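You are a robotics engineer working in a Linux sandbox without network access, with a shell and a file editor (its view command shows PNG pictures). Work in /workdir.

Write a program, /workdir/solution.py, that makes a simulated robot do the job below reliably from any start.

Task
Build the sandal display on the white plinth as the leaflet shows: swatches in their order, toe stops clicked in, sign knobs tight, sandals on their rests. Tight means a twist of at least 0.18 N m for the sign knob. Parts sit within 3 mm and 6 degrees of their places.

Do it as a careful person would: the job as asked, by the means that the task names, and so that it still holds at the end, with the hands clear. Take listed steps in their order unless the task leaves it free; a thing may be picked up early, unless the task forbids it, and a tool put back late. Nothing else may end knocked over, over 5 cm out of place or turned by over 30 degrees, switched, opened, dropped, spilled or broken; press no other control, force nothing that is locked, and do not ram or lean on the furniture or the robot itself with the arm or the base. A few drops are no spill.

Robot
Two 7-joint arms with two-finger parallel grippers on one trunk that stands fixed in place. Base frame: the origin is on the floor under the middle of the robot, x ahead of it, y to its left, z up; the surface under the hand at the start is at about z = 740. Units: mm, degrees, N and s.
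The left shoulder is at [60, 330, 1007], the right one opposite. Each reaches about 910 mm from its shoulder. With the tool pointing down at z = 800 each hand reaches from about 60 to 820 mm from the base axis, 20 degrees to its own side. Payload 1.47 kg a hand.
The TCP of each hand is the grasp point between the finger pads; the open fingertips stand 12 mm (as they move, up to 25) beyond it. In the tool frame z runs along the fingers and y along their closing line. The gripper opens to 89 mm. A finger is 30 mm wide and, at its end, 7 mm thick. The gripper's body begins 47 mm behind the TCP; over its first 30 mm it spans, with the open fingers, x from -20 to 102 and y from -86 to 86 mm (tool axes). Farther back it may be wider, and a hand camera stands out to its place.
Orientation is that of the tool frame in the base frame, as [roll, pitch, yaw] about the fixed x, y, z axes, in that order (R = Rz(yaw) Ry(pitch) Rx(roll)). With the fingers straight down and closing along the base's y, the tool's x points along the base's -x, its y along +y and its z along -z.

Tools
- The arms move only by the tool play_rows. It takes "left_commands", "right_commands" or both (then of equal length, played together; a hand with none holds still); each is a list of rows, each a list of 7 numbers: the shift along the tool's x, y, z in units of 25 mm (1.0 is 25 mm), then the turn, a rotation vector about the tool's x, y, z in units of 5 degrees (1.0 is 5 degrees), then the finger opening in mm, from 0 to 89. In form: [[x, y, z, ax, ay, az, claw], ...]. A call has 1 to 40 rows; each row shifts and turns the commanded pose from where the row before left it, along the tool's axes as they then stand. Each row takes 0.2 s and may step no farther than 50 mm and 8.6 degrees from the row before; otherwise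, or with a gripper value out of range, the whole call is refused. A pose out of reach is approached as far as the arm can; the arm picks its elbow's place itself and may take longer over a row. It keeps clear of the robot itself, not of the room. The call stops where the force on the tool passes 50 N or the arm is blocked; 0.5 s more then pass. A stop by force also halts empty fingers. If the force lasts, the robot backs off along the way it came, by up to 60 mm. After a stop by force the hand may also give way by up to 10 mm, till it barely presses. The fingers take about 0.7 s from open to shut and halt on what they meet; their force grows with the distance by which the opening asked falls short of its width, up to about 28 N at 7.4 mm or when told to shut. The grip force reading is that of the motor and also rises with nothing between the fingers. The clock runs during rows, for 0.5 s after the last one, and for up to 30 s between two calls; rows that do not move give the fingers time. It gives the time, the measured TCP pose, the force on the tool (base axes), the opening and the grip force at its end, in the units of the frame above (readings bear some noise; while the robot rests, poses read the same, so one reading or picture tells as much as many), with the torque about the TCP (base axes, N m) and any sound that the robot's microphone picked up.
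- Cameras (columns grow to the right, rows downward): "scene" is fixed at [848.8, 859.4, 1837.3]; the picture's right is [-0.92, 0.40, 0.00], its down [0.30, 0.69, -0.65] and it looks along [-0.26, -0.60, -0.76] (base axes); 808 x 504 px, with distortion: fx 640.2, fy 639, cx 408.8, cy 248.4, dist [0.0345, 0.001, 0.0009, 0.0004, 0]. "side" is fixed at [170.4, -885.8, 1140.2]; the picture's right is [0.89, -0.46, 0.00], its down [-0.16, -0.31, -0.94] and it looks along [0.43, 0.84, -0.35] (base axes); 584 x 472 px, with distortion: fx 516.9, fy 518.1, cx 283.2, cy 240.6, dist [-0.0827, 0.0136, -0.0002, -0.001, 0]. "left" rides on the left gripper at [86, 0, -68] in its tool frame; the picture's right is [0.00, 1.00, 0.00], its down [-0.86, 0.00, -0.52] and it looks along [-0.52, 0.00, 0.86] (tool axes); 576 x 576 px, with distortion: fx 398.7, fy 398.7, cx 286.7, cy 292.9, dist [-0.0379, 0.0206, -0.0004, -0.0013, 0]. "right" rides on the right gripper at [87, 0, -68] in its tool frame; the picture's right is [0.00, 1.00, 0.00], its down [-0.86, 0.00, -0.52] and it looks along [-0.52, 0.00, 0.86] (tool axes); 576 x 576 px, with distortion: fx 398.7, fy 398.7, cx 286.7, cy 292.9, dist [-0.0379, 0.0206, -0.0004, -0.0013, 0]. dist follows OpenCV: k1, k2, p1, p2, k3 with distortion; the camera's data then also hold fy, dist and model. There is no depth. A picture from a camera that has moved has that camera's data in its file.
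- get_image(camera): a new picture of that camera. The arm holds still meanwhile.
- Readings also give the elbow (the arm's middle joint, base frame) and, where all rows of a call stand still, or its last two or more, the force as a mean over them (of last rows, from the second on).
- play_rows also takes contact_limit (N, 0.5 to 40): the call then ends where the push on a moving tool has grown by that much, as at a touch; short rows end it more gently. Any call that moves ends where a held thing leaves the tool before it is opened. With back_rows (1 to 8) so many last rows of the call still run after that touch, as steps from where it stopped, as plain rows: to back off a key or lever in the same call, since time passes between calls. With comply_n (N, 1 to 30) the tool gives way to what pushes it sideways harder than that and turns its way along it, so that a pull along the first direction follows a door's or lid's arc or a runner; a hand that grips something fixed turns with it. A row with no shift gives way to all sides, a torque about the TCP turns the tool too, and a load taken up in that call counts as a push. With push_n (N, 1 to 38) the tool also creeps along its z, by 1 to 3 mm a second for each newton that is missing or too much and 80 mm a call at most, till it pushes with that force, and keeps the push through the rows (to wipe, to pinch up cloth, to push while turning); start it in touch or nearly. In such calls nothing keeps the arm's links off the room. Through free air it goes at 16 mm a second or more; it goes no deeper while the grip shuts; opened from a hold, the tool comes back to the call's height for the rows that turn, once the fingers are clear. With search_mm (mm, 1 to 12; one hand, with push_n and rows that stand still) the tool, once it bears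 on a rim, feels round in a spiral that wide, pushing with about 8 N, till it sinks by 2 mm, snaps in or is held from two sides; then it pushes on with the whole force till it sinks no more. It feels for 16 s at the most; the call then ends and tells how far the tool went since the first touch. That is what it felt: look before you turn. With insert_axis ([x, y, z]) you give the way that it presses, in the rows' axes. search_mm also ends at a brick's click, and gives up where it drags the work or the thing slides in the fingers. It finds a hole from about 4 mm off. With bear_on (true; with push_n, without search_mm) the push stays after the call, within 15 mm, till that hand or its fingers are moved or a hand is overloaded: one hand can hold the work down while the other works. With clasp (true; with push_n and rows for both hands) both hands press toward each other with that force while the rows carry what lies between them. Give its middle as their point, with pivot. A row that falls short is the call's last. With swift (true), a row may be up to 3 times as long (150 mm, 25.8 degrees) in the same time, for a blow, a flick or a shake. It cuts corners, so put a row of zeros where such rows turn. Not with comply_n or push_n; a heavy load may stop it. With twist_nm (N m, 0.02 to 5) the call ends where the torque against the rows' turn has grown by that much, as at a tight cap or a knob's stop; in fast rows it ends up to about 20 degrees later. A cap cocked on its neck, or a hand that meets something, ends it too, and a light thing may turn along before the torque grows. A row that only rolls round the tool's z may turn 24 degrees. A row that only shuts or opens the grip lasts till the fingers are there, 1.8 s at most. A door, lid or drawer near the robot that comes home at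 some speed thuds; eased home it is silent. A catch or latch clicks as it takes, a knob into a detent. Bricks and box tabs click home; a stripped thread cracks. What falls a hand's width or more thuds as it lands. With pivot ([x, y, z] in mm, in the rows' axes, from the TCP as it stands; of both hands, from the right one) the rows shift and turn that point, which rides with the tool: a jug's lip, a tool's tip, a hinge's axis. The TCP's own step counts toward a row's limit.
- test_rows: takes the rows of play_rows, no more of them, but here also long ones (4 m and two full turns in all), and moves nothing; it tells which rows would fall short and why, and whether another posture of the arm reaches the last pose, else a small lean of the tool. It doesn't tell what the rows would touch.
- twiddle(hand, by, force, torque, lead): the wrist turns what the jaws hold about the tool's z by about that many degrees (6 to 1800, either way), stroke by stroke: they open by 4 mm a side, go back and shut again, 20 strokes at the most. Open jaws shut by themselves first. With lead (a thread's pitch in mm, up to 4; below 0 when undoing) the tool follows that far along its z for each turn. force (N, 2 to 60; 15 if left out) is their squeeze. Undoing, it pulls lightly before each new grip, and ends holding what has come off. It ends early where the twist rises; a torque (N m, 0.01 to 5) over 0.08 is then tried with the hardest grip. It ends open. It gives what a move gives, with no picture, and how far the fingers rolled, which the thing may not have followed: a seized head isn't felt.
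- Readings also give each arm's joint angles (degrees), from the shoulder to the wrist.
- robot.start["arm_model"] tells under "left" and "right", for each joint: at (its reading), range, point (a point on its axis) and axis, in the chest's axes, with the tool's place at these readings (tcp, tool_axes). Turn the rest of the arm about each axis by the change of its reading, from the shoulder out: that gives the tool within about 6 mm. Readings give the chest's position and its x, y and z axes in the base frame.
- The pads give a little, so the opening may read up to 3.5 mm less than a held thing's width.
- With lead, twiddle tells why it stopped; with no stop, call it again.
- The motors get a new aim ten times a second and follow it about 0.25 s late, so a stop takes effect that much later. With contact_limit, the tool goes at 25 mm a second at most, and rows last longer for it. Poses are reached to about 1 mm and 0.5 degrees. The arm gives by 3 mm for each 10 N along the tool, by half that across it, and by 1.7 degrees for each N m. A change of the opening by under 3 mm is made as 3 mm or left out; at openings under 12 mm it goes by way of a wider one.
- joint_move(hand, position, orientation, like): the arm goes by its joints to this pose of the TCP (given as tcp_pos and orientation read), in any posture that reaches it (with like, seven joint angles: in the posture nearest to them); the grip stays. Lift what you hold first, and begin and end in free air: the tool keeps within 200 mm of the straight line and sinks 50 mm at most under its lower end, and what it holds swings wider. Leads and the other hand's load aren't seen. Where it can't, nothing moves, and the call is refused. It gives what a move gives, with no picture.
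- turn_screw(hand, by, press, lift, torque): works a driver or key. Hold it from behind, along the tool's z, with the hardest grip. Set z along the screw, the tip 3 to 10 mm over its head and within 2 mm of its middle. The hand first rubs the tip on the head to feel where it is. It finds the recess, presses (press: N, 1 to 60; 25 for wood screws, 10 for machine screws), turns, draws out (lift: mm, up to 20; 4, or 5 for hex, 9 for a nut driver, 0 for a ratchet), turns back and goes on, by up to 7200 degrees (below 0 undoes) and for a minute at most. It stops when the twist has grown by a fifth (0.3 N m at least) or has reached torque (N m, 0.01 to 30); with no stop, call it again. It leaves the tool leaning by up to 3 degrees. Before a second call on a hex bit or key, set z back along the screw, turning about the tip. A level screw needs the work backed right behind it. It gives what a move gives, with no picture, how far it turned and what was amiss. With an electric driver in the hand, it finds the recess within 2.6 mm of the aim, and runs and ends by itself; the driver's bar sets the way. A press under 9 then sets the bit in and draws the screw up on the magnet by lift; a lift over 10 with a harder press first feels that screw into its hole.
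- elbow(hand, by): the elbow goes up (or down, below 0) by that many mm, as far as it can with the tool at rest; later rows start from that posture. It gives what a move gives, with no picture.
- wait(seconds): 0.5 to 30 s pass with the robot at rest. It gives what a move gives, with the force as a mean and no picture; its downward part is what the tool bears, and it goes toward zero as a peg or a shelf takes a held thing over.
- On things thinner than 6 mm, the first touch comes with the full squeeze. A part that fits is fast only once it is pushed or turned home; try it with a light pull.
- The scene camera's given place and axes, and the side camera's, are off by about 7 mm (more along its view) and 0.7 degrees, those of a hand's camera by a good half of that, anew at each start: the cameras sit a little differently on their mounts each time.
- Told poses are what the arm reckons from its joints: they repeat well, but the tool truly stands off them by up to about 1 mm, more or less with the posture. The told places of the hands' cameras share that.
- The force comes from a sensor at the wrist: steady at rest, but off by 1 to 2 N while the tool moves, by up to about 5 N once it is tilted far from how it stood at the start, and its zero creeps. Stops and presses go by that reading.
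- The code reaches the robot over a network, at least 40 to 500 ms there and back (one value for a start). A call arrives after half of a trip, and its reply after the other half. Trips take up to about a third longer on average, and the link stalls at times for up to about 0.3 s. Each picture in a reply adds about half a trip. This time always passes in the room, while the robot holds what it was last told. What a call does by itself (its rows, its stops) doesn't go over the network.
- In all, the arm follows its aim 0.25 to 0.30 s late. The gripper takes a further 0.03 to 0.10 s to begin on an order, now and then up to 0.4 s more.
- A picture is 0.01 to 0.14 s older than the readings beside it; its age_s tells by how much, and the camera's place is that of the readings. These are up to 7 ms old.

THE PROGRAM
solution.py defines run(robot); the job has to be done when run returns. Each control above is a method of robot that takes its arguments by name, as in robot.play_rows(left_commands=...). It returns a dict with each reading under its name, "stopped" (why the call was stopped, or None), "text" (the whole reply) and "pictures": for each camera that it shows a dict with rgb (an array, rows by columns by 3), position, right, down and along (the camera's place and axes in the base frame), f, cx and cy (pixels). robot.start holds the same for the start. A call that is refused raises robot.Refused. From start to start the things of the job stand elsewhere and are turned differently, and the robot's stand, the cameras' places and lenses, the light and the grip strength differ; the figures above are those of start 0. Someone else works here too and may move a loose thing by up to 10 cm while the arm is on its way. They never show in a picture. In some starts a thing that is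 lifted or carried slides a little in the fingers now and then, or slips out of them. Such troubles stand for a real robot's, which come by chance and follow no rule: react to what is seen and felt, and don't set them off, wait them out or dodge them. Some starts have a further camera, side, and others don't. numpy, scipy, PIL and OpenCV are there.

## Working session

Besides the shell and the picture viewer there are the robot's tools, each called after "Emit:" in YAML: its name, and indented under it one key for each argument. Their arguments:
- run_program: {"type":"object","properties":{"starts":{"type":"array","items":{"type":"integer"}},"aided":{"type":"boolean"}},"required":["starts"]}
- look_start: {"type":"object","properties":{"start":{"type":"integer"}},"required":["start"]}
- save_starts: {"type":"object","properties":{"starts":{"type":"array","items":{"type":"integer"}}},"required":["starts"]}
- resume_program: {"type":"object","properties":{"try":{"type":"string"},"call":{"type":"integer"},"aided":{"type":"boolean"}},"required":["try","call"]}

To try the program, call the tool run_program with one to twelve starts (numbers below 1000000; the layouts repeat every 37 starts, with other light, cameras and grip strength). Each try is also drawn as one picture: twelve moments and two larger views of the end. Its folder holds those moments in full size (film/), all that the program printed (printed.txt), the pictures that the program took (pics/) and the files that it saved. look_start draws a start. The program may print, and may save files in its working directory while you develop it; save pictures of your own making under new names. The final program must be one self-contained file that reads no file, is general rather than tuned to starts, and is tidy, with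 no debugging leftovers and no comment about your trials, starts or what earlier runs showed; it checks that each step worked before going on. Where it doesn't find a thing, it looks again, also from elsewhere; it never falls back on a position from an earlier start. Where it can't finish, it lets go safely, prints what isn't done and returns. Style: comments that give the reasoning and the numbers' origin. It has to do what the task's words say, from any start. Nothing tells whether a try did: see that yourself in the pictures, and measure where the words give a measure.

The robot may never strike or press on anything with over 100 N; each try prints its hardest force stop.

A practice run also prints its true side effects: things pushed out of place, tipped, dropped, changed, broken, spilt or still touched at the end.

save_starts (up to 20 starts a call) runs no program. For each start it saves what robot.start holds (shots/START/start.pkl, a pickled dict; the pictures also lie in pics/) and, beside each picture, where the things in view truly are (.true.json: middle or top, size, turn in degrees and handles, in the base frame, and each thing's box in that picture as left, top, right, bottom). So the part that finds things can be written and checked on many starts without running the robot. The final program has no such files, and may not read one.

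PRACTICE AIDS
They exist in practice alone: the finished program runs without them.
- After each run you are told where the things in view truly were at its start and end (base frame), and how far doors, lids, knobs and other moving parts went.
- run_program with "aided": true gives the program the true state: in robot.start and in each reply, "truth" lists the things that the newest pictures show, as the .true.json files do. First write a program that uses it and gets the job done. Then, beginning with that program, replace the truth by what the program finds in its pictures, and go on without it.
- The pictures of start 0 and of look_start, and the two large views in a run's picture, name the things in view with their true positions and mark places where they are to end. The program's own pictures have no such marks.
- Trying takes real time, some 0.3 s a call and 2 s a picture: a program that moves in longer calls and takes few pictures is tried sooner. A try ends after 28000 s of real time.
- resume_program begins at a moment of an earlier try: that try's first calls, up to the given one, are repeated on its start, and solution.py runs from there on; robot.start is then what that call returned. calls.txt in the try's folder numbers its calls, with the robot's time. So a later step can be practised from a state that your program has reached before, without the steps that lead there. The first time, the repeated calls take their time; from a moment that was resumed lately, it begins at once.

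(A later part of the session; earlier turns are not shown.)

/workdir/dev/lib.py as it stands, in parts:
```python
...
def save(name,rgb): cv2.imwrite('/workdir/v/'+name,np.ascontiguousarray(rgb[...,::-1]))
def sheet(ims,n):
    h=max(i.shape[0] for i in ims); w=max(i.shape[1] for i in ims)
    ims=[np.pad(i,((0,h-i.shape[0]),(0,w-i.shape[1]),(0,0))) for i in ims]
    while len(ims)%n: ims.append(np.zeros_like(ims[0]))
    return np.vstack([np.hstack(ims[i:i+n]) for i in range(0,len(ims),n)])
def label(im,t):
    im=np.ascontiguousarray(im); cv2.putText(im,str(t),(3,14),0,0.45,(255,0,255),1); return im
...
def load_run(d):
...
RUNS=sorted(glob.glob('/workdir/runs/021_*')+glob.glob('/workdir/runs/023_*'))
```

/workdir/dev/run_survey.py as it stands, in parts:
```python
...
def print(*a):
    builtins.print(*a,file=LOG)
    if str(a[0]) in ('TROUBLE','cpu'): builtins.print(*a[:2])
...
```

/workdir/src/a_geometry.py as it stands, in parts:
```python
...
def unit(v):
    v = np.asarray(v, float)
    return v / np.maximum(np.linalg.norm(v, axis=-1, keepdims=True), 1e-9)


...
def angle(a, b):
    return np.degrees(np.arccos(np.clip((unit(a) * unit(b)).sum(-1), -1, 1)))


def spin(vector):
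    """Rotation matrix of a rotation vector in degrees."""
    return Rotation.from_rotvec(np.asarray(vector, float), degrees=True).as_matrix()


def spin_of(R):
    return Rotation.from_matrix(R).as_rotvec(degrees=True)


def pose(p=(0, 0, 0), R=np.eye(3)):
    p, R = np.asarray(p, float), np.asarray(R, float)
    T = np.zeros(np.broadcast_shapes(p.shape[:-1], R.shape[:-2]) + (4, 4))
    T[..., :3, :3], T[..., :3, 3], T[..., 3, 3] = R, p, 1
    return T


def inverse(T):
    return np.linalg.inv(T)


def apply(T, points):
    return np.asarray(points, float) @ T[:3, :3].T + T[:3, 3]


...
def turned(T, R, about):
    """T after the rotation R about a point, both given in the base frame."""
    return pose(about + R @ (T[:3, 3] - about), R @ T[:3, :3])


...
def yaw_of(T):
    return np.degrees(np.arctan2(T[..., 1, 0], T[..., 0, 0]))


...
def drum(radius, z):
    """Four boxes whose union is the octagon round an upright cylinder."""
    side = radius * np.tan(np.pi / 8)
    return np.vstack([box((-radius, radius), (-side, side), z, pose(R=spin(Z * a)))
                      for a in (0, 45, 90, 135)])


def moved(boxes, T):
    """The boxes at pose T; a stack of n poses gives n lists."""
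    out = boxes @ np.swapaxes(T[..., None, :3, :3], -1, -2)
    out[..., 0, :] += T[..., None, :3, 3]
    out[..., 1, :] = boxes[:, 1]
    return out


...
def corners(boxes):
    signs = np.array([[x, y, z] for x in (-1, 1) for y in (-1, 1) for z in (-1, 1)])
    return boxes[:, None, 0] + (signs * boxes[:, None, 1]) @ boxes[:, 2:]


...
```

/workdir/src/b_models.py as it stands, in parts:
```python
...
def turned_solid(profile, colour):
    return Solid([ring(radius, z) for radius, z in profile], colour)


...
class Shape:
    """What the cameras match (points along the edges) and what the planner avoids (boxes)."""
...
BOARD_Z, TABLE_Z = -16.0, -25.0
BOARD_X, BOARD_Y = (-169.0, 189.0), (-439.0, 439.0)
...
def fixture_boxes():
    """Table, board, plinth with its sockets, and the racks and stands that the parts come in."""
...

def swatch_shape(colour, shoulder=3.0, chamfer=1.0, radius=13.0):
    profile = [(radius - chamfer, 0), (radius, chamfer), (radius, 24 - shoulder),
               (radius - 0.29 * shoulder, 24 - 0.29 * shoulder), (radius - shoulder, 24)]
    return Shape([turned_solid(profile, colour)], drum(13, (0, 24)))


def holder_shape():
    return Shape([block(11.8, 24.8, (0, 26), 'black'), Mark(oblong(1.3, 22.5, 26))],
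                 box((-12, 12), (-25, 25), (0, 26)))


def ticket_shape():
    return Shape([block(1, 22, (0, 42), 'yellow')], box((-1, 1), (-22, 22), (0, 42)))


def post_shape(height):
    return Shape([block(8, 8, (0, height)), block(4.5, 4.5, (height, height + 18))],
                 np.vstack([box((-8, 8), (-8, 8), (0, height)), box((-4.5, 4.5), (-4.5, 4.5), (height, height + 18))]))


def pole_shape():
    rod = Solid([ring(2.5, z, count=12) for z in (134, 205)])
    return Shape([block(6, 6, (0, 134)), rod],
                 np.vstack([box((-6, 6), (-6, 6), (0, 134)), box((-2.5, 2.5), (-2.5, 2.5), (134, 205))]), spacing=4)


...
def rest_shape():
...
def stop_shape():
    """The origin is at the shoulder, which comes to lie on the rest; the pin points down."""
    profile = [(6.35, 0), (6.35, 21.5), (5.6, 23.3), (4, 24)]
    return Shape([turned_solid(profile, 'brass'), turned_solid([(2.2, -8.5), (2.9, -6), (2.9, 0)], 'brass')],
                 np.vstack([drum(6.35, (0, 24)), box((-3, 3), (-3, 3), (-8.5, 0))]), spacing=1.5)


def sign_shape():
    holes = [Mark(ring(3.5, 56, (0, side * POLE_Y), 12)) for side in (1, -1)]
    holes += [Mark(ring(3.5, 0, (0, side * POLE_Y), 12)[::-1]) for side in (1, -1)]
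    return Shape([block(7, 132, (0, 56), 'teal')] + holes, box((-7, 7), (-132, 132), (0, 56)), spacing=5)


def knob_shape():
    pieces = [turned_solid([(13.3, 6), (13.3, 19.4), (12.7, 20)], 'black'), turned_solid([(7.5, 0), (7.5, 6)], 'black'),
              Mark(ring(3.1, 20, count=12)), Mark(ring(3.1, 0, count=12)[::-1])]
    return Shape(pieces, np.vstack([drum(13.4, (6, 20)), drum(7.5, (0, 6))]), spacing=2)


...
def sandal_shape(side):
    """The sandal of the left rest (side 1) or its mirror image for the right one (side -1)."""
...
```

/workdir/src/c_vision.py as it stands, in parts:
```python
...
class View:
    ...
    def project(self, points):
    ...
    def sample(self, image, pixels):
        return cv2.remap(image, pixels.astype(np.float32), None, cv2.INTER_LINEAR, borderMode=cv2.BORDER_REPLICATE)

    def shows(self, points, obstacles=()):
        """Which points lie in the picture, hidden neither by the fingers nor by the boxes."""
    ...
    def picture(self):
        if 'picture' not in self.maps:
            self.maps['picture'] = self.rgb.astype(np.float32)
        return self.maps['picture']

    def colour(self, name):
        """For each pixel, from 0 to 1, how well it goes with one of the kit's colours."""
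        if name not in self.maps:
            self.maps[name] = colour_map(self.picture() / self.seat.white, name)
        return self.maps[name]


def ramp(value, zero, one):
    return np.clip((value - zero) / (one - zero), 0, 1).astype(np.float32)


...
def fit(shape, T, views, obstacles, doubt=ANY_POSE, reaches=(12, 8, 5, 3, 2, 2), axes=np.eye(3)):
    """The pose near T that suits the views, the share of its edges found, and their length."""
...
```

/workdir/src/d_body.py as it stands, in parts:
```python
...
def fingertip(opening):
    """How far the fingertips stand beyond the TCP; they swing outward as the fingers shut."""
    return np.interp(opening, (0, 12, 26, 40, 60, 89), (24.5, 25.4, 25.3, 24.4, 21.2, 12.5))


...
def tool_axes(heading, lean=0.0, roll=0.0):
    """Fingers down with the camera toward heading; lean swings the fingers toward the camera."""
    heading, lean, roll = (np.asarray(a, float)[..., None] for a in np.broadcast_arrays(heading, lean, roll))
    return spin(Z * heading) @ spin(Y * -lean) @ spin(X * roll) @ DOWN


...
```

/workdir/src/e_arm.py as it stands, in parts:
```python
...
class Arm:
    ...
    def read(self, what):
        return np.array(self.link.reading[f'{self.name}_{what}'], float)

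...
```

View /workdir/v/a.png

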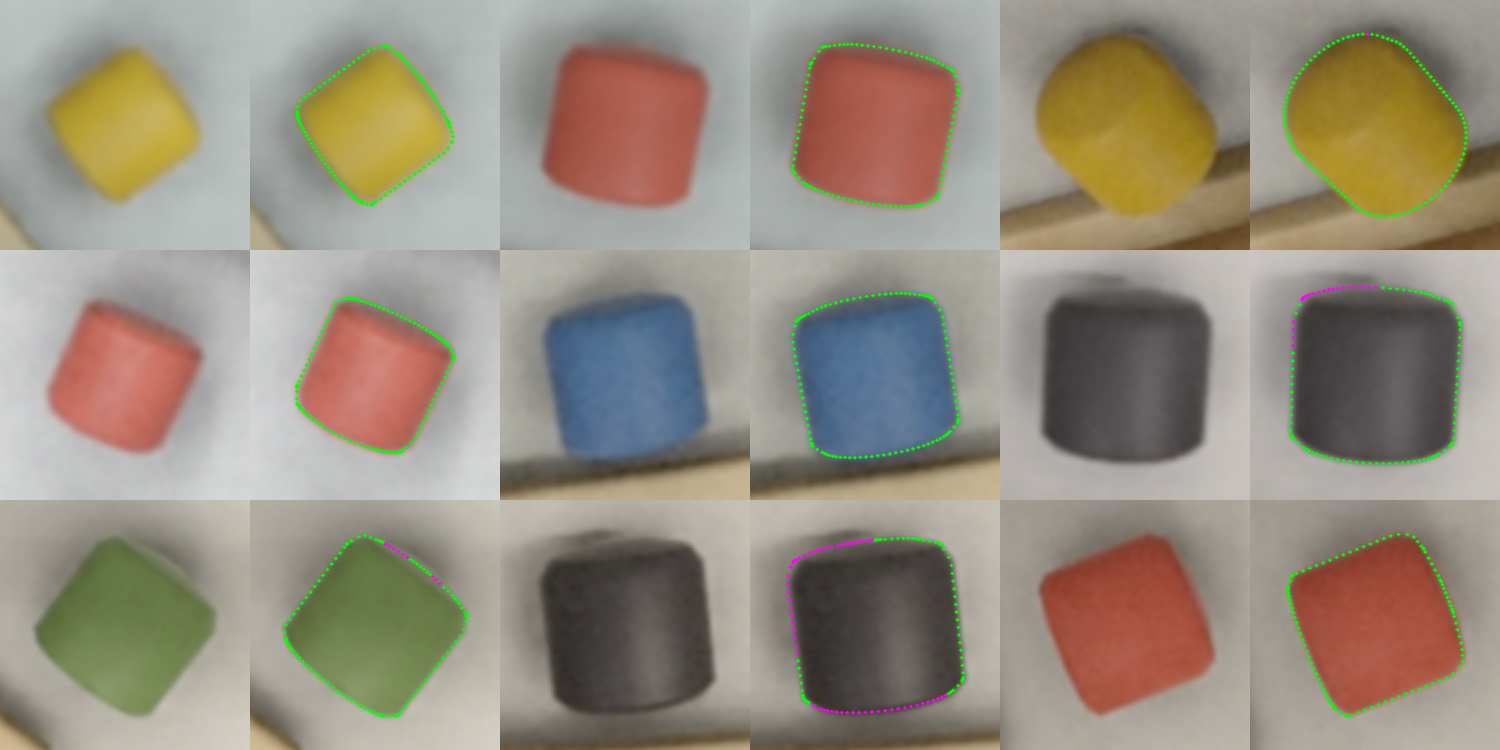

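```bash
cd /workdir; python - <<'E'
s=open('src/b_models.py').read()
a=s.index('def swatch_shape'); b=s.index('def holder_shape')
s=s[:a]+'''def floor_height(x, y):
    """Height of table, board or plinth at places in the kit's frame."""
    on_board = (x > BOARD_X[0]) & (x < BOARD_X[1]) & (y > BOARD_Y[0]) & (y < BOARD_Y[1])
    return np.select([(np.abs(x) < 155) & (np.abs(y) < 145), on_board], [0.0, BOARD_Z], TABLE_Z)


def swatch_shape(colour):
    """A drum with a chamfered foot and a domed top."""
    profile = [(11.5, 0), (12.85, 1.3), (12.85, 19.5), (11.7, 22.2), (8.85, 23.2), (3.2, 23.9)]
    return Shape([turned_solid(profile, colour)], drum(13, (0, 24)), spacing=1.5)


'''+s[b:]
open('src/b_models.py','w').write(s)
E
git init -q 2>/dev/null; mv src/f_bench.py src/h_bench.py
cat > src/f_parts.py <<'E'

# ----------------------------------------------------------------------------------------------
# The parts: how each can lie, how it can be gripped, and how it is found.
# ----------------------------------------------------------------------------------------------


class Grip:
    """A tool pose in a part's frame, the width between the pads, and a cost in seconds."""

    def __init__(self, tool, width, cost):
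        self.tool, self.width, self.cost = tool, width, cost


def grips(width, points, angles, frame=np.eye(3), offsets=(0,), cost=0.0):
    """Grips that close along the frame's y, with the fingertips' edge through one of the points.

    At angle 0 the fingers come down the frame's z. Each point has its cost as a fourth number.
    An offset takes the part nearer to the pad's leading corner, which then reaches less deep."""
    out = []
    for *point, extra in points:
        for turn in angles:
            axes = frame @ tool_axes(0, turn)
            for offset in offsets if turn else offsets[:1]:
                place = point - axes @ (-np.sign(turn) * offset, 0, fingertip(width))
                out.append(Grip(pose(place, axes), width, cost + extra + 0.04 * abs(turn) + 0.15 * offset))
    return out


def flipped(shape, turn):
    """The motion that turns a part about its middle."""
    return turned(np.eye(4), spin(turn), shape.middle)


class Part:
    def __init__(self, name, shape, colour, holds, lies, turns=1, doubles=()):
        """lies are the turns that lay it down from upright. It is alike in so many turns about
        its z (24 stands for a round part), and nearly alike when turned into one of its doubles."""
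        self.name, self.shape, self.colour, self.grips, self.turns = name, shape, colour, holds, turns
        self.lies = [spin(turn) for turn in lies]
        self.doubles = [flipped(shape, turn) for turn in doubles]
        self.pose, self.views = None, []       # the views are those taken since it last moved
        self.sunk = 0.0                        # how far it must rise to come out of its rack or seat
        self.sure = False                      # whether it has been told from its doubles

    def boxes(self):
        return moved(self.shape.boxes, self.pose)

    def middle(self):
        return apply(self.pose, self.shape.middle)

    def alike(self):
        return pose(R=spin(np.arange(self.turns)[:, None] * Z * 360 / self.turns))

    def miss(self, target):
        """How far it is from a pose: mm at its middle, and degrees."""
        off = np.linalg.norm(self.middle() - apply(target, self.shape.middle))
        if self.turns == 24:
            return off, angle(self.pose[:3, 2], target[:3, 2])
        return off, np.linalg.norm(spin_of((inverse(self.pose) @ target @ self.alike())[:, :3, :3]), axis=1).min()

    def put(self, T, sunk=0.0):
        self.pose, self.sunk, self.views = T, sunk, []


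UP, OVER = (0, 0, 0), (0, 180, 0)
ACROSS = spin(Z * 90)
SLANTS = (0, 10, -10, 20, -20, 30, -30, 38, -38, 45, -45, 55, -55)
ALL_ROUND = SLANTS + (70, -70, 90, -90, 125, -125, 135, -135, 145, -145, 180)


def both_ways(width, points, angles, frame=np.eye(3), **more):
    """The same grips with the camera on either side."""
    return [grip for turn in (0, 180) for grip in grips(width, points, angles, frame @ spin(Z * turn), **more)]


def swatch(colour):
    holds = grips(26, [(0, 0, 6, 0), (0, 0, 10, 0), (0, 0, 12.5, 1), (0, 0, 14.5, 5)], ALL_ROUND, offsets=(0, 8))
    return Part(f'{colour} swatch', swatch_shape(colour), colour, holds, [UP, (0, 27, 0), (0, 90, 0)], 24, [OVER])


def holder():
    points = [(0, 0, 6, 0), (0, 0, 10.5, 0), (0, 0, 13, 0.5), (0, 0, 17, 3)]
    holds = (grips(24, points, ALL_ROUND, ACROSS, offsets=(0, 8))
             + grips(50, points, ALL_ROUND, offsets=(0, 8), cost=1.5))
    return Part('ticket holder', holder_shape(), 'black', holds, [UP, (0, 90, 0), (90, 0, 0)], 2,
                [(0, 90, 0), (0, 180, 0), (0, 270, 0)])


def ticket():
    holds = both_ways(2, [(0, 0, 26, 0)], SLANTS[:7], ACROSS)
    return Part('ticket', ticket_shape(), 'yellow', holds, [(0, 90, 0)])


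def post(name, height):
    holds = grips(16, [(0, 0, height - 20, 0), (0, 0, height - 14, 1)], SLANTS + (65, -65), offsets=(0, 6))
    return Part(name, post_shape(height), None, holds, [(0, 90, 0)], 4)


def rest(name):
    holds = both_ways(54, [(7, 0, 16, 0), (-20, 0, 12, 2), (30, 0, 20, 2)], SLANTS[:9])
    return Part(name, rest_shape(), 'brown', holds, [(0, -1, 0), (0, 20, 0), (0, 190, 0), (90, 0, 0), (-90, 0, 0)])


def stop(name):
    holds = grips(12.7, [(0, 0, 7, 0), (0, 0, 11, 1), (0, 0, 14, 3)], SLANTS + (65, -65), offsets=(0, 8))
    return Part(name, stop_shape(), 'brass', holds, [(0, 90, 0)], 24)


def pole(name):
    holds = grips(12, [(0, 0, 110, 0), (0, 0, 85, 2)], SLANTS[5:] + (65, -65))
    return Part(name, pole_shape(), None, holds, [(0, 90, 0)], 4)


def sign():
    holds = both_ways(14, [(0, y, 32, abs(y) / 25) for y in (0, 25, -25, 50, -50)], SLANTS, ACROSS)
    for face in (1, -1):       # by its long edges, for when it lies flat
        holds += both_ways(56, [(-3 * face, y, 28, abs(y) / 25) for y in (0, 30, -30, 60, -60)], SLANTS[:9],
                           spin(Y * 90 * face) @ ACROSS, cost=15)
    return Part('sign', sign_shape(), 'teal', holds, [UP, (0, 90, 0)], 1, [(180, 0, 0), OVER, (0, 0, 180)])


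def knob(name):
    holds = grips(26.8, [(0, 0, 6.5, 0), (0, 0, 10, 0.5), (0, 0, 13, 2)], ALL_ROUND, offsets=(0, 8))
    return Part(name, knob_shape(), 'black', holds, [UP, (0, 45, 0), (0, 90, 0), OVER], 24)


def sandal(name, side):
    """Behind the straps the sole's edges run parallel, 6 degrees askew."""
    holds = both_ways(56, [(33, 3 * side, 3, 0), (33, 3 * side, 7, 2)], SLANTS[:9], spin(Z * -6 * side))
    return Part(name, sandal_shape(side), 'tan', holds, [UP])


def guesses(part, views, kit, count):
    """Resting poses whose footprints cover the part's colour, as the views see it on the table."""
    cell = 3.0
    x, y = np.meshgrid(np.arange(-210, 345, cell), np.arange(-600, 500, cell), indexing='ij')
    floor, found = floor_height(x, y), []
    compact = part.shape.size.max() < 60
    for lie in part.lies:
        body = (corners(part.shape.boxes).reshape(-1, 3) - part.shape.middle) @ lie.T
        points = apply(kit, np.stack([x, y, floor - body[:, 2].min()], -1))
        votes, seen = np.zeros(x.shape, np.float32), np.full(x.shape, 0.3, np.float32)
        for view in views:
            shown = view.shows(points.reshape(-1, 3)).reshape(x.shape)
            votes += view.sample(view.colour(part.colour), view.project(points)) * shown
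            seen += shown
        votes /= seen
        for yaw in range(0, 360 // part.turns if abs(lie[2, 2]) > 0.999 else 360, 45 if compact else 10):
            reach = int(np.linalg.norm(body[:, :2], axis=1).max() / cell) + 5
            outline = (body @ spin(Z * yaw).T)[:, 1::-1] / cell + reach
            inside = np.zeros((2 * reach + 1,) * 2, np.uint8)
            cv2.fillConvexPoly(inside, cv2.convexHull(outline.round().astype(np.int32)), 1)
            around = cv2.dilate(inside, np.ones((7, 7))) - inside
            score = cv2.filter2D(votes, -1, inside / inside.sum() - 0.6 * around / around.sum())
            for _ in range(count):
                i, j = np.unravel_index(score.argmax(), score.shape)
                found.append((score[i, j], pose(points[i, j], kit[:3, :3] @ spin(Z * yaw) @ lie) @ pose(-part.shape.middle)))
                score[np.hypot(x - x[i, j], y - y[i, j]) < 28] = 0
    found.sort(key=lambda entry: -entry[0])
    return [T for score, T in found[:None if compact else 14 * count] if score > max(0.1, 0.35 * found[0][0])]


def sightings(part, views, kit, obstacles, count=2):
    """Distinct places where the part may be, as (share of its edges found, pose), the best first."""
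    def fitted(T, reaches):
        point = apply(T, part.shape.middle)
        near = sorted((view for view in views if view.shows(point[None])[0]),
                      key=lambda view: np.linalg.norm(view.eye - point))[:4]
        if not near:
            return 0.0, T
        T, share, length = fit(part.shape, T, near, obstacles, reaches=reaches)
        # Little of an outline proves little, and nothing stands in the table or hangs in the air.
        low = apply(inverse(kit) @ T, part.shape.vertices)
        over = (low[:, 2] - floor_height(low[:, 0], low[:, 1])).min()
        return share * min(1.0, length / 200) * ramp(over, -9, -3) * ramp(over, 45, 25), T

    def distinct(entries, each):
        kept = []
        for share, T in sorted(entries, key=lambda entry: -entry[0]):
            point = apply(T, part.shape.middle)
            if share > 0.15 and sum(np.linalg.norm(apply(other, part.shape.middle) - point) < 15 for _, other in kept) < each:
                kept.append((share, T))
        return kept

    rough = distinct([fitted(T, (9, 5, 3)) for T in guesses(part, views, kit, count)], 3)
    return distinct([fitted(T, (4, 3, 2, 2)) for _, T in rough[:6 * count]], 1)
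E
cat > /tmp/t3.py <<'E'
exec(open('/workdir/dev/lib.py').read())
P=[swatch(c) for c in ('blue','red','green','black','yellow')]+[holder(),knob('knob'),sign(),rest('rest'),sandal('sandal L',1),sandal('sandal R',-1)]
for d in RUNS[int(sys.argv[1])::int(sys.argv[2])]:
    k,V,T=load_run(d); fx=moved(fixture_boxes(),k); V=V[:16]
    print(d)
    for p in P:
        t0=time.process_time()
        S=sightings(p,V,k,fx,7 if p.colour=='black' else 2 if p.shape.size.max()>100 else 2)
        out=[]
        for s,Tp in S[:4 if p.colour=='black' else 2]:
            m=apply(Tp,p.shape.middle); t=min(T,key=lambda t:np.linalg.norm(m-t['centre'])); e=np.linalg.norm(m-t['centre'])
            out.append('%.2f t%.0f '%(s,angle(Tp[:3,2],Z))+('%s/%d e%.1f'%(t['name'][:6],t['tilt'],e) if e<15 else str(apply(inverse(k),m).round().astype(int))))
        print('  %-7s %.1fs '%(p.name[:8],time.process_time()-t0),' | '.join(out))
E
export OMP_NUM_THREADS=1 OPENBLAS_NUM_THREADS=1; (python /tmp/t3.py 1 6 > /tmp/o1 2>&1 &); python /tmp/t3.py 2 6; sleep 3; cat /tmp/o1
```

```text
/workdir/runs/023_start18
  blue swa 3.3s  0.76 t2 blue l/0 e1.5
  red swat 3.3s  0.77 t2 red le/0 e0.9
  green sw 3.2s  0.75 t1 green /0 e1.0
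  black sw 4.6s  0.68 t1 black /0 e1.1 | 0.55 t15 [ -93 -432   -4] | 0.49 t92 ticket/0 e14.1 | 0.37 t14 [-67 450 -11]
  yellow s 3.3s  0.74 t91 yellow/90 e0.7
  ticket h 5.3s  0.73 t1 ticket/0 e1.1 | 0.24 t84 [-156 -448   -5] | 0.24 t83 [ -92 -430   13] | 0.22 t93 [-185 -439    8]
  knob    5.6s  0.70 t4 [ -94 -432   -8] | 0.52 t6 black /0 e3.2 | 0.50 t54 [-68 446 -10] | 0.37 t14 ticket/0 e14.4
  sign    2.7s  0.84 t4 displa/5 e0.9 | 0.67 t4 [192 379  13]
  rest    5.8s  0.61 t2 shoe r/3 e0.6 | 0.59 t2 shoe r/3 e1.2
  sandal L 2.2s  0.71 t0 chalk /0 e3.7 | 0.36 t9 chalk /0 e10.3
  sandal R 2.0s  0.63 t1 chalk /0 e4.3 | 0.46 t1 chalk /0 e8.8
/workdir/runs/023_start4
  blue swa 2.7s  0.75 t3 blue l/0 e0.6
  red swat 2.6s  0.85 t1 red le/0 e0.6
  green sw 2.5s  0.80 t26 green /26 e0.3
  black sw 4.5s  0.70 t89 black /90 e1.0 | 0.51 t30 [  9 450 -11] | 0.46 t95 [ -92 -412   -6] | 0.39 t70 ticket/0 e12.7
  yellow s 2.9s  0.74 t0 yellow/0 e0.7
  ticket h 5.2s  0.59 t73 ticket/0 e14.1 | 0.43 t92 ticket/0 e2.9 | 0.27 t83 [-139 -422    8] | 0.25 t92 [ 224 -241    3]
  knob    5.7s  0.64 t3 [ -92 -410   -7] | 0.60 t14 [  8 450 -15] | 0.50 t24 black /90 e3.8 | 0.37 t45 ticket/0 e14.5
  sign    2.7s  0.82 t99 displa/100 e0.8 | 0.68 t99 [219 277 -14]
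  rest    5.6s  0.66 t3 shoe r/3 e0.7 | 0.52 t3 shoe r/3 e0.8
  sandal L 2.1s  0.73 t1 chalk /0 e4.5 | 0.37 t2 chalk /0 e9.5
  sandal R 1.9s  0.72 t1 chalk /0 e4.5 | 0.45 t2 chalk /0 e9.0
/workdir/runs/021_start13
  blue swa 3.3s  0.79 t2 blue l/0 e1.0
  red swat 3.1s  0.66 t90 red le/90 e2.1
  green sw 3.3s  0.76 t26 green /28 e1.6
  black sw 4.8s  0.75 t4 black /0 e1.0 | 0.58 t12 [ -80 -434   -4] | 0.46 t14 [-73 449 -13] | 0.41 t100 [-165 -397    4]
  yellow s 3.3s  0.78 t92 yellow/90 e1.2
  ticket h 5.4s  0.82 t5 ticket/0 e2.1 | 0.27 t85 [ -81 -431   16] | 0.25 t105 [-76 451 -10] | 0.22 t1 [-210  -29   -9]
  knob    5.8s  0.76 t1 [ -81 -434   -7] | 0.55 t7 black /0 e4.6 | 0.43 t47 [-74 447 -14] | 0.38 t42 ticket/0 e13.9
  sign    3.0s  0.69 t1 displa/0 e3.4 | 0.59 t0 [161 331  11]
  rest    5.3s  0.64 t2 shoe r/3 e0.7 | 0.59 t2 shoe r/3 e0.9
  sandal L 2.1s  0.64 t1 chalk /0 e4.4 | 0.26 t5 chalk /0 e3.4
  sandal R 1.9s  0.65 t3 chalk /0 e3.3 | 0.27 t2 chalk /0 e2.8
/workdir/runs/023_start36
  blue swa 2.7s  0.82 t0 blue l/0 e0.9
  red swat 2.6s  0.86 t1 red le/0 e0.4
  green sw 2.6s  0.79 t1 green /0 e0.6
  black sw 4.1s  0.65 t3 black /0 e1.2 | 0.63 t23 [-81 419  -3] | 0.61 t90 [ -83 -451  -11] | 0.37 t83 [  2 -48  13]
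  yellow s 2.6s  0.67 t4 yellow/0 e0.7
  ticket h 4.1s  0.31 t92 [ -83 -449    1] | 0.31 t87 [328 487  -9] | 0.29 t101 [338 179   2] | 0.28 t71 [315 480   3]
  knob    5.4s  0.79 t1 [-81 419  -6] | 0.56 t30 [ -84 -452  -12] | 0.53 t3 black /0 e3.5 | 0.31 t45 [-181 -399  -13]
  sign    2.8s  0.82 t1 displa/0 e1.4 | 0.62 t1 [159 336  13]
  rest    6.0s  0.69 t3 shoe r/3 e0.9 | 0.59 t0 shoe r/0 e1.8
  sandal L 2.1s  0.76 t1 chalk /0 e4.1 | 0.22 t2 chalk /0 e3.8
  sandal R 2.1s  0.66 t1 chalk /0 e3.2 | 0.25 t19 chalk /0 e3.5
```

```bash
cd /workdir; cat >> dev/lib.py <<'E'
def crop(v,p,r,size=250,g=.55,text=''):
    p=np.asarray(p,float); c=v.project(p[None])[0]; rr=r*v.focal[0]/np.linalg.norm(p-v.eye); s=size/2/rr
    im=cv2.warpAffine(((v.rgb/255.)**g*255).astype(np.uint8),np.array([[s,0,size/2-s*c[0]],[0,s,size/2-s*c[1]]]),(size,size),flags=cv2.INTER_CUBIC)
    return label(im,'%s d%.0f el%.0f'%(text,np.linalg.norm(p-v.eye),90-angle(v.eye-p,Z)))
def nearest(V,p,n=3): return sorted([v for v in V if v.shows(np.asarray(p,float)[None])[0]],key=lambda v:np.linalg.norm(v.eye-p))[:n]
E
cat > /tmp/t1.py <<'E'
exec(open('/workdir/dev/lib.py').read())
ims=[]
for d,p in (('023_start4',(-143,-405,-3)),('023_start36',None),('023_start4',(8,450,-15)),('023_start18',(-68,446,-10)),('021_start13',(-74,447,-14)),('023_start36',(-84,-452,-12))):
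    k,V,T=load_run('runs/'+d)
    if p is None:
        t=[t for t in T if 'holder' in t['name']][0]; p=apply(inverse(k),t['centre']); print(t,p)
    q=apply(k,p); vs=nearest(V[:16],q,4)
    row=[crop(v,q,40,text=d[-7:]) for v in vs]+[crop(v,q,40) for v in nearest(V[16:],q,2)]
    ims+=row+[row[0]*0]*(6-len(row))
save('a.png',sheet(ims,6))
E
python /tmp/t1.py
```

```text
{'name': 'ticket holder', 'centre': [359.0, -521.0, 753.0], 'size': [50.0, 24.0, 26.0], 'yaw': -96.0, 'tilt': 0, 'foot_top_z': [740.0, 766.0]} [-184.61 -417.1   -11.29]
```

View /workdir/v/a.png

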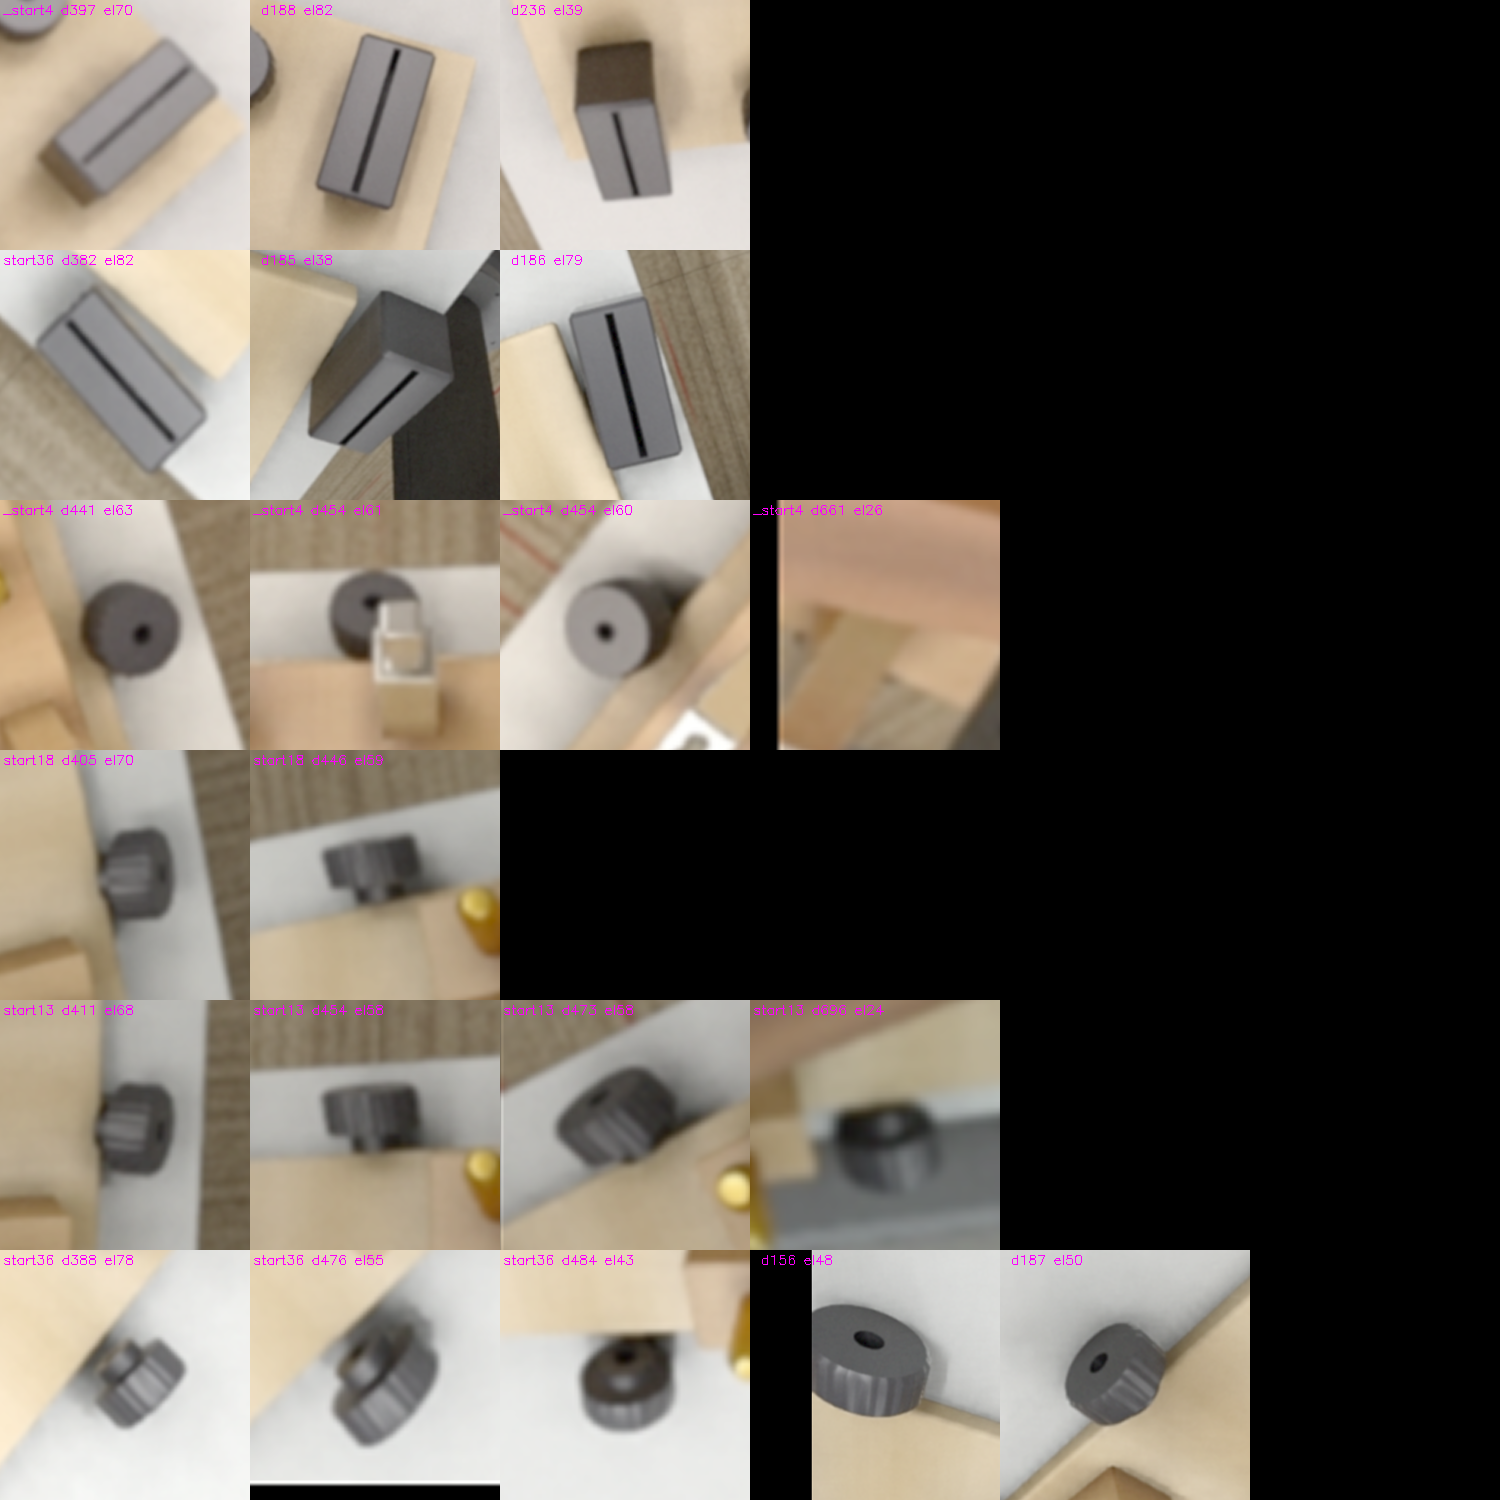

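```bash
cd /workdir; for r in 014 015 016 019 020; do echo "== $r"; sed -n '/^def run/,$p' runs/${r}_start0/solution.py | cut -c1-210; done | head -130; head -c 1500 runs/020_start0/printed.txt
```

```text
== 014
def run(robot):
    b=Bot(robot); b.g={'left':75,'right':75}
    h,o='right','left'
    def tl():
        t=[x for x in b.last['truth'] if 'rest' in x['name'] and x['centre'][1]<0]; print('   rest',t and (t[0]['centre'],t[0]['yaw'],t[0]['tilt'],t[0]['foot_top_z']), [l for l in b.last['text'].split('\n') if 
    b.hop(o,[400,430,1050],ori(),1000)
    b.hop(h,[510,-414.5,840],ori(0,0),1000,g=36); b.exact(h,[510,-414.5,803],step=10); b.grip(h,0); b.rel(h,[0,0,40],step=10)
    b.look(o,[416,-53,850],260,-60,45,up=1000)
    R=ori(0,6); ax=R[:,2]; P=np.array([416.2,-53.3,844.1])
    b.hop(h,P-ax*44,R,1000); b.pic(h); b.pic(o)
    for i in range(12):
        b.both({h:ax*2.5}); tl()
        if i%2: b.pic(o)
        if 'click' in b.last['text'] or b.last['stopped']: break
    b.pic(h); b.pic(o)
== 015
def run(robot):
    b=Bot(robot); b.g={'left':75,'right':75}
    h,o='right','left'
    def tl():
        t=[x for x in b.last['truth'] if 'rest' in x['name'] and x['centre'][1]<0]; print('   rest',t and (t[0]['centre'],t[0]['yaw'],t[0]['tilt'],t[0]['foot_top_z']), [l for l in b.last['text'].split('\n') if 
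    b.hop(o,[400,430,1050],ori(),1000)
    b.hop(h,[510,-414.5,840],ori(0,0),1000,g=36); b.exact(h,[510,-414.5,803],step=10); b.grip(h,0); b.rel(h,[0,0,40],step=10)
    R=ori(-20,20); tip=np.array([545+80,-55,864.5+30])
    b.hop(o,tip-R[:,2]*24.5+[0,0,25],R,1000,g=0); b.pic(o)
    for i in range(9):
        b.rel(o,[0,0,-5],step=5); tl()
        t=[x for x in b.last['truth'] if 'rest' in x['name'] and x['centre'][1]<0]
        if t and t[0]['tilt']<=1: break
    b.rep(o,'heel')
    b.hop(h,[419.7,-53.8,854+46],ori(),1000); b.pic(h)
    b.both({h:[0,0,-6]}); b.both({h:[0,0,-5]}); tl()
    for i in range(12):
        b.both({h:[0,0,-2],o:[0,0,-3]}); tl()
        if 'click' in b.last['text'] or b.last['stopped'] or b.last['left_contact_force'][2]>43: break
    b.pic(h); b.pic('side')
== 016
def run(robot):
    b=Bot(robot); b.g={'left':89,'right':0}
    h,o='right','left'
    def tl():
        t=[x for x in b.last['truth'] if 'rest' in x['name'] and x['centre'][1]<0]; print('   rest',t and (t[0]['centre'],t[0]['yaw'],t[0]['tilt'],t[0]['foot_top_z']), [l for l in b.last['text'].split('\n') if 
    b.grip(h,30); b.rel(h,[0,0,45],step=10); b.pic(o); b.grip(h,0)
    R=ori(-20,20); tip=np.array([545+86,-55,865.5+30])
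    b.hop(o,tip-R[:,2]*24.5+[0,0,25],R,1000,g=0)
    for i in range(9):
        b.rel(o,[0,0,-5],step=5)
        t=[x for x in b.last['truth'] if 'rest' in x['name'] and x['centre'][1]<0]
        if t and t[0]['tilt']<=1: break
    b.rep(o,'heel'); tl()
    b.exact(h,[418.5,-53.5,854+26+24.5+4],ori()); b.pic(h)
    b.both({h:[0,0,-5]}); tl()
    for i in range(12):
        b.both({h:[0,0,-2],o:[0,0,-3]}); tl()
        if 'click' in b.last['text'] or b.last['stopped'] or b.last['left_contact_force'][2]>43: break
    b.pic(h); b.pic('side')
== 019
def run(robot):
    b=Bot(robot); b.g={'left':89,'right':0}
    h='right'; o='left'
    for i in range(8):
        b.last=robot.twiddle(hand=h,by=720,force=20,torque=0.22,lead=1.0); b.rep(h,'tw'); print(b.last['stopped']); b.pic(o)
        if 'twist' in b.last['text'] or b.last['stopped']: break
== 020
def run(robot):
    b=Bot(robot); b.g={'left':89,'right':89}
    b.hop('right',[350,-430,1100],ori(),1100)
    h='left'
    b.hop(h,[400,330,1100],ori(),1100)
    b.look(h,[703,300,755],230,0,-10); b.look(h,[535,320,755],170,0,-31); b.look(h,[535,320,755],200,0,15)
    b.look(h,[515,216,765],260,0,-31,up=1000); b.look(h,[600,216,765],200,0,-31);  b.look(h,[430,216,765],200,0,-31)
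    b.look(h,[515,216,765],260,-60,10,up=1000)
    b.look(h,[403,402,770],150,0,15,up=1000); b.look(h,[403,402,770],150,0,-31); b.look(h,[403,402,770],150,90,0)
    b.hop(h,[400,430,1100],ori(),1100)
    h='right'
    b.look(h,[380,-443,770],140,0,-31,up=1000); b.look(h,[380,-443,770],150,38,20); b.look(h,[380,-443,770],150,-52,20)
    b.look(h,[535,-330,755],170,0,-31,up=1000)
    b.look(h,[680,-236,761],140,0,20,up=1000); b.look(h,[729,-259,761],140,-20,20)
    b.hop(h,[680,-236,830],ori(),1000,g=50); b.exact(h,[680,-236,790],step=10); b.grip(h,0); b.rel(h,[0,0,40],step=10); b.pic(h)
    b.hop(h,[400,-100,950],ori(-45),1000)
    b.look('left',[400,-100,921],150,-45,59,up=1050)
    b.look('left',[400,-100,921],150,-45,75)
    b.hop('left',[400,430,1100],ori(),1100)
    b.hop(h,[680,-236,830],ori(),1000); b.touch(h,[0,0,-42]); b.grip(h,50); b.rel(h,[0,0,60])
r to [ 685.3 -121.8 1100. ] at [684.4, -122.1, 1025.0] [179.5, -0.1, 52.3] F [-0.2, 0.3, 0.1] T [-0.03, -0.03, 0.0] w 88.8 t 611.4  ['right hand out of reach, approached as far as the arm can: row 2 (row 2: joint 1 at its end (1 is at the shoulder); short by 37.0 mm and 0.0 degrees)']
l to [637.6 216.  862.6] at [626.1, 216.1, 869.7] [180.0, -30.8, 180.0] F [0.4, 0.2, -0.4] T [0.01, 0.05, 0.04] w 88.4 t 642.2  ['left hand out of reach, approached as far as the arm can: row 3 (row 3: joint 1 at its end (1 is at the shoulder); short by 13.0 mm and 0.0 degrees)']
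l to [477.4 281.2 908.4] at [477.4, 279.9, 990.4] [179.9, 10.2, 119.8] F [0.4, -0.2, -0.6] T [0.02, 0.05, -0.03] w 88.4 t 650.8  ['left hand out of reach, approached as far as the arm can: row 1 (row 1: joint 2, 7 at its end (1 is at the shoulder); short by 21.0 mm and 0.0 degrees)']
r to [ 369.7 -451.1  829.4] at [383.5, -446.3, 824.5] [176.8, 6.8, -152.5] F [-0.2, 0.4, 0.3] T [-0.06, -0.01, -0.01] w 88.8 t 679.7  ['right hand out of reach, approached as far as the arm can: row 7 (row 7: joint 2, 7 at its end (1 is at the shoulder); short by 7.0 mm and 8.0 degrees)']
r grip 0 at [680.4, -235.2, 790.7] [180.0, 0.0, -179.9] F [-0.1, 0.2, -0.2] T [-0.02, -0.03, 0.0] w 26.0 t 715.1  
l to [360.3 -60.3 944.3] at [360.3, -64.6, 977.7] [-176.9, 56.3, 137.3] F [-4.4, 6.9, -0.2] T [-0.12, -0.17, -0.22] w 88.4 t 730.3  2 (left hand): the force on the tool passed its limit at 52 N (the readings 
l to [ 360.3  -64.6 1100. ] at [36
```

```bash
cd /workdir; cat > /tmp/t1.py <<'E'
exec(open('/workdir/dev/lib.py').read())
ims=[]
S=sign()
for d in ('023_start18','023_start4','021_start0','023_start7'):
    k,V,T=load_run('runs/'+d); fx=moved(fixture_boxes(),k)
    s,Tp=sightings(S,V[:16],k,fx)[0]
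    u,w=np.meshgrid(np.arange(132,-132,-.4),np.arange(56,0,-.4))
    for face in (-1,1):
        P=apply(Tp,np.c_[np.full(u.size,7*face),-face*u.ravel(),w.ravel()])
        n=Tp[:3,0]*face
        v=max(V,key=lambda v:v.shows(P[::97]).mean()*(unit(v.eye-P.mean(0))@n)/np.linalg.norm(v.eye-P.mean(0)))
        ims.append(label(v.sample(v.rgb,v.project(P).reshape(*u.shape,2)),'%s %d cos%.2f yaw%.0f'%(d[-7:],face,unit(v.eye-P.mean(0))@n,yaw_of(Tp))))
save('a.png',sheet(ims,2))
E
python /tmp/t1.py
```

```text
(no output)
```

View /workdir/v/a.png

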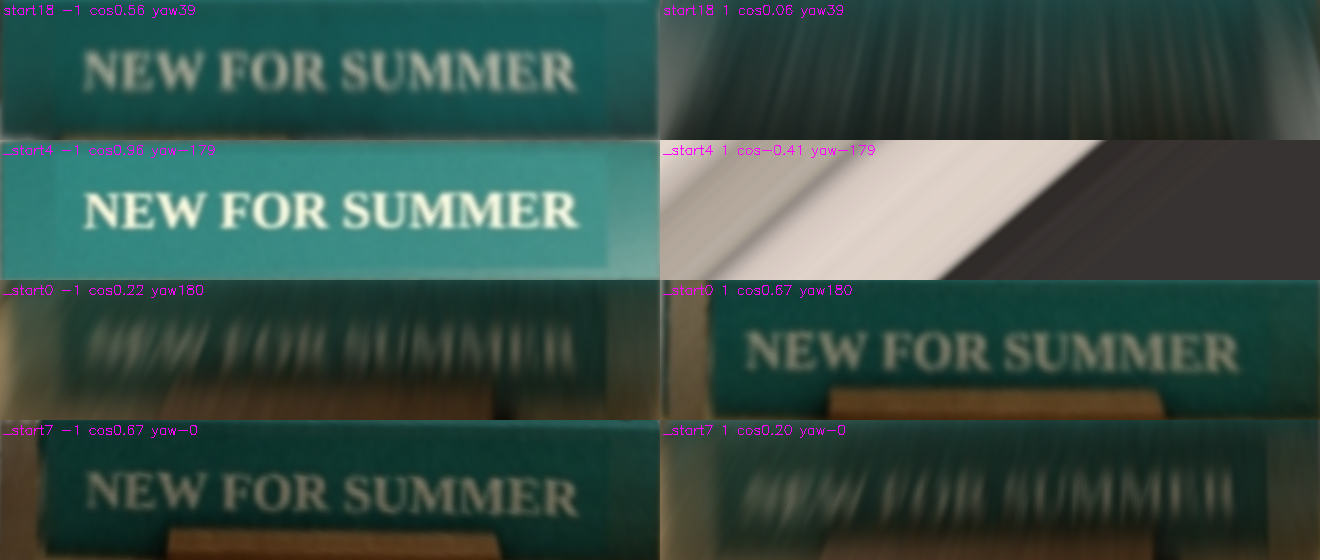

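```bash
cd /workdir; cat > /tmp/t1.py <<'E'
exec(open('/workdir/dev/lib.py').read())
S=sign()
k,V,T=load_run('runs/023_start4'); fx=moved(fixture_boxes(),k)
s,Tp=sightings(S,V[:16],k,fx)[0]
y,z=np.meshgrid(np.arange(100,-100,-.5)-.25,np.arange(20,36.1,1))
P=apply(Tp,np.c_[np.full(y.size,-7),y.ravel(),z.ravel()]); v=V[2]
a=v.sample(v.picture(),v.project(P).reshape(*y.shape,2))[...,0].mean(0).reshape(-1,5).mean(1)
print(''.join(str(int(x)) for x in np.round((a-a.min())/np.ptp(a)*9)))
ims=[]
x,y=np.meshgrid(np.arange(400,-220,-1.6),np.arange(-400,-760,-1.6))
for d in RUNS:
    k,V,T=load_run(d); P=apply(k,np.c_[x.ravel(),y.ravel(),np.full(x.size,-6)])
    im=np.zeros(x.shape+(3,),np.uint8); best=np.full(x.shape,-1.)
    for v in V:
        sc=np.where(v.shows(P),unit(v.eye-P)[:,2],-1).reshape(x.shape); m=sc>best
        im[m]=v.sample(v.rgb,v.project(P).reshape(*x.shape,2))[m]; best=np.maximum(best,sc)
    for yy in (-518,-680): im[int((-400-yy)/1.6),::3]=(255,0,255)
    ims.append(label(im,d[-7:]+' oy%.0f'%k[1,3]))
save('a.png',sheet(ims,4))
E
python /tmp/t1.py
```

```text
16545627844326645652002863237524736857620155563773353666459636664694496443795862
```

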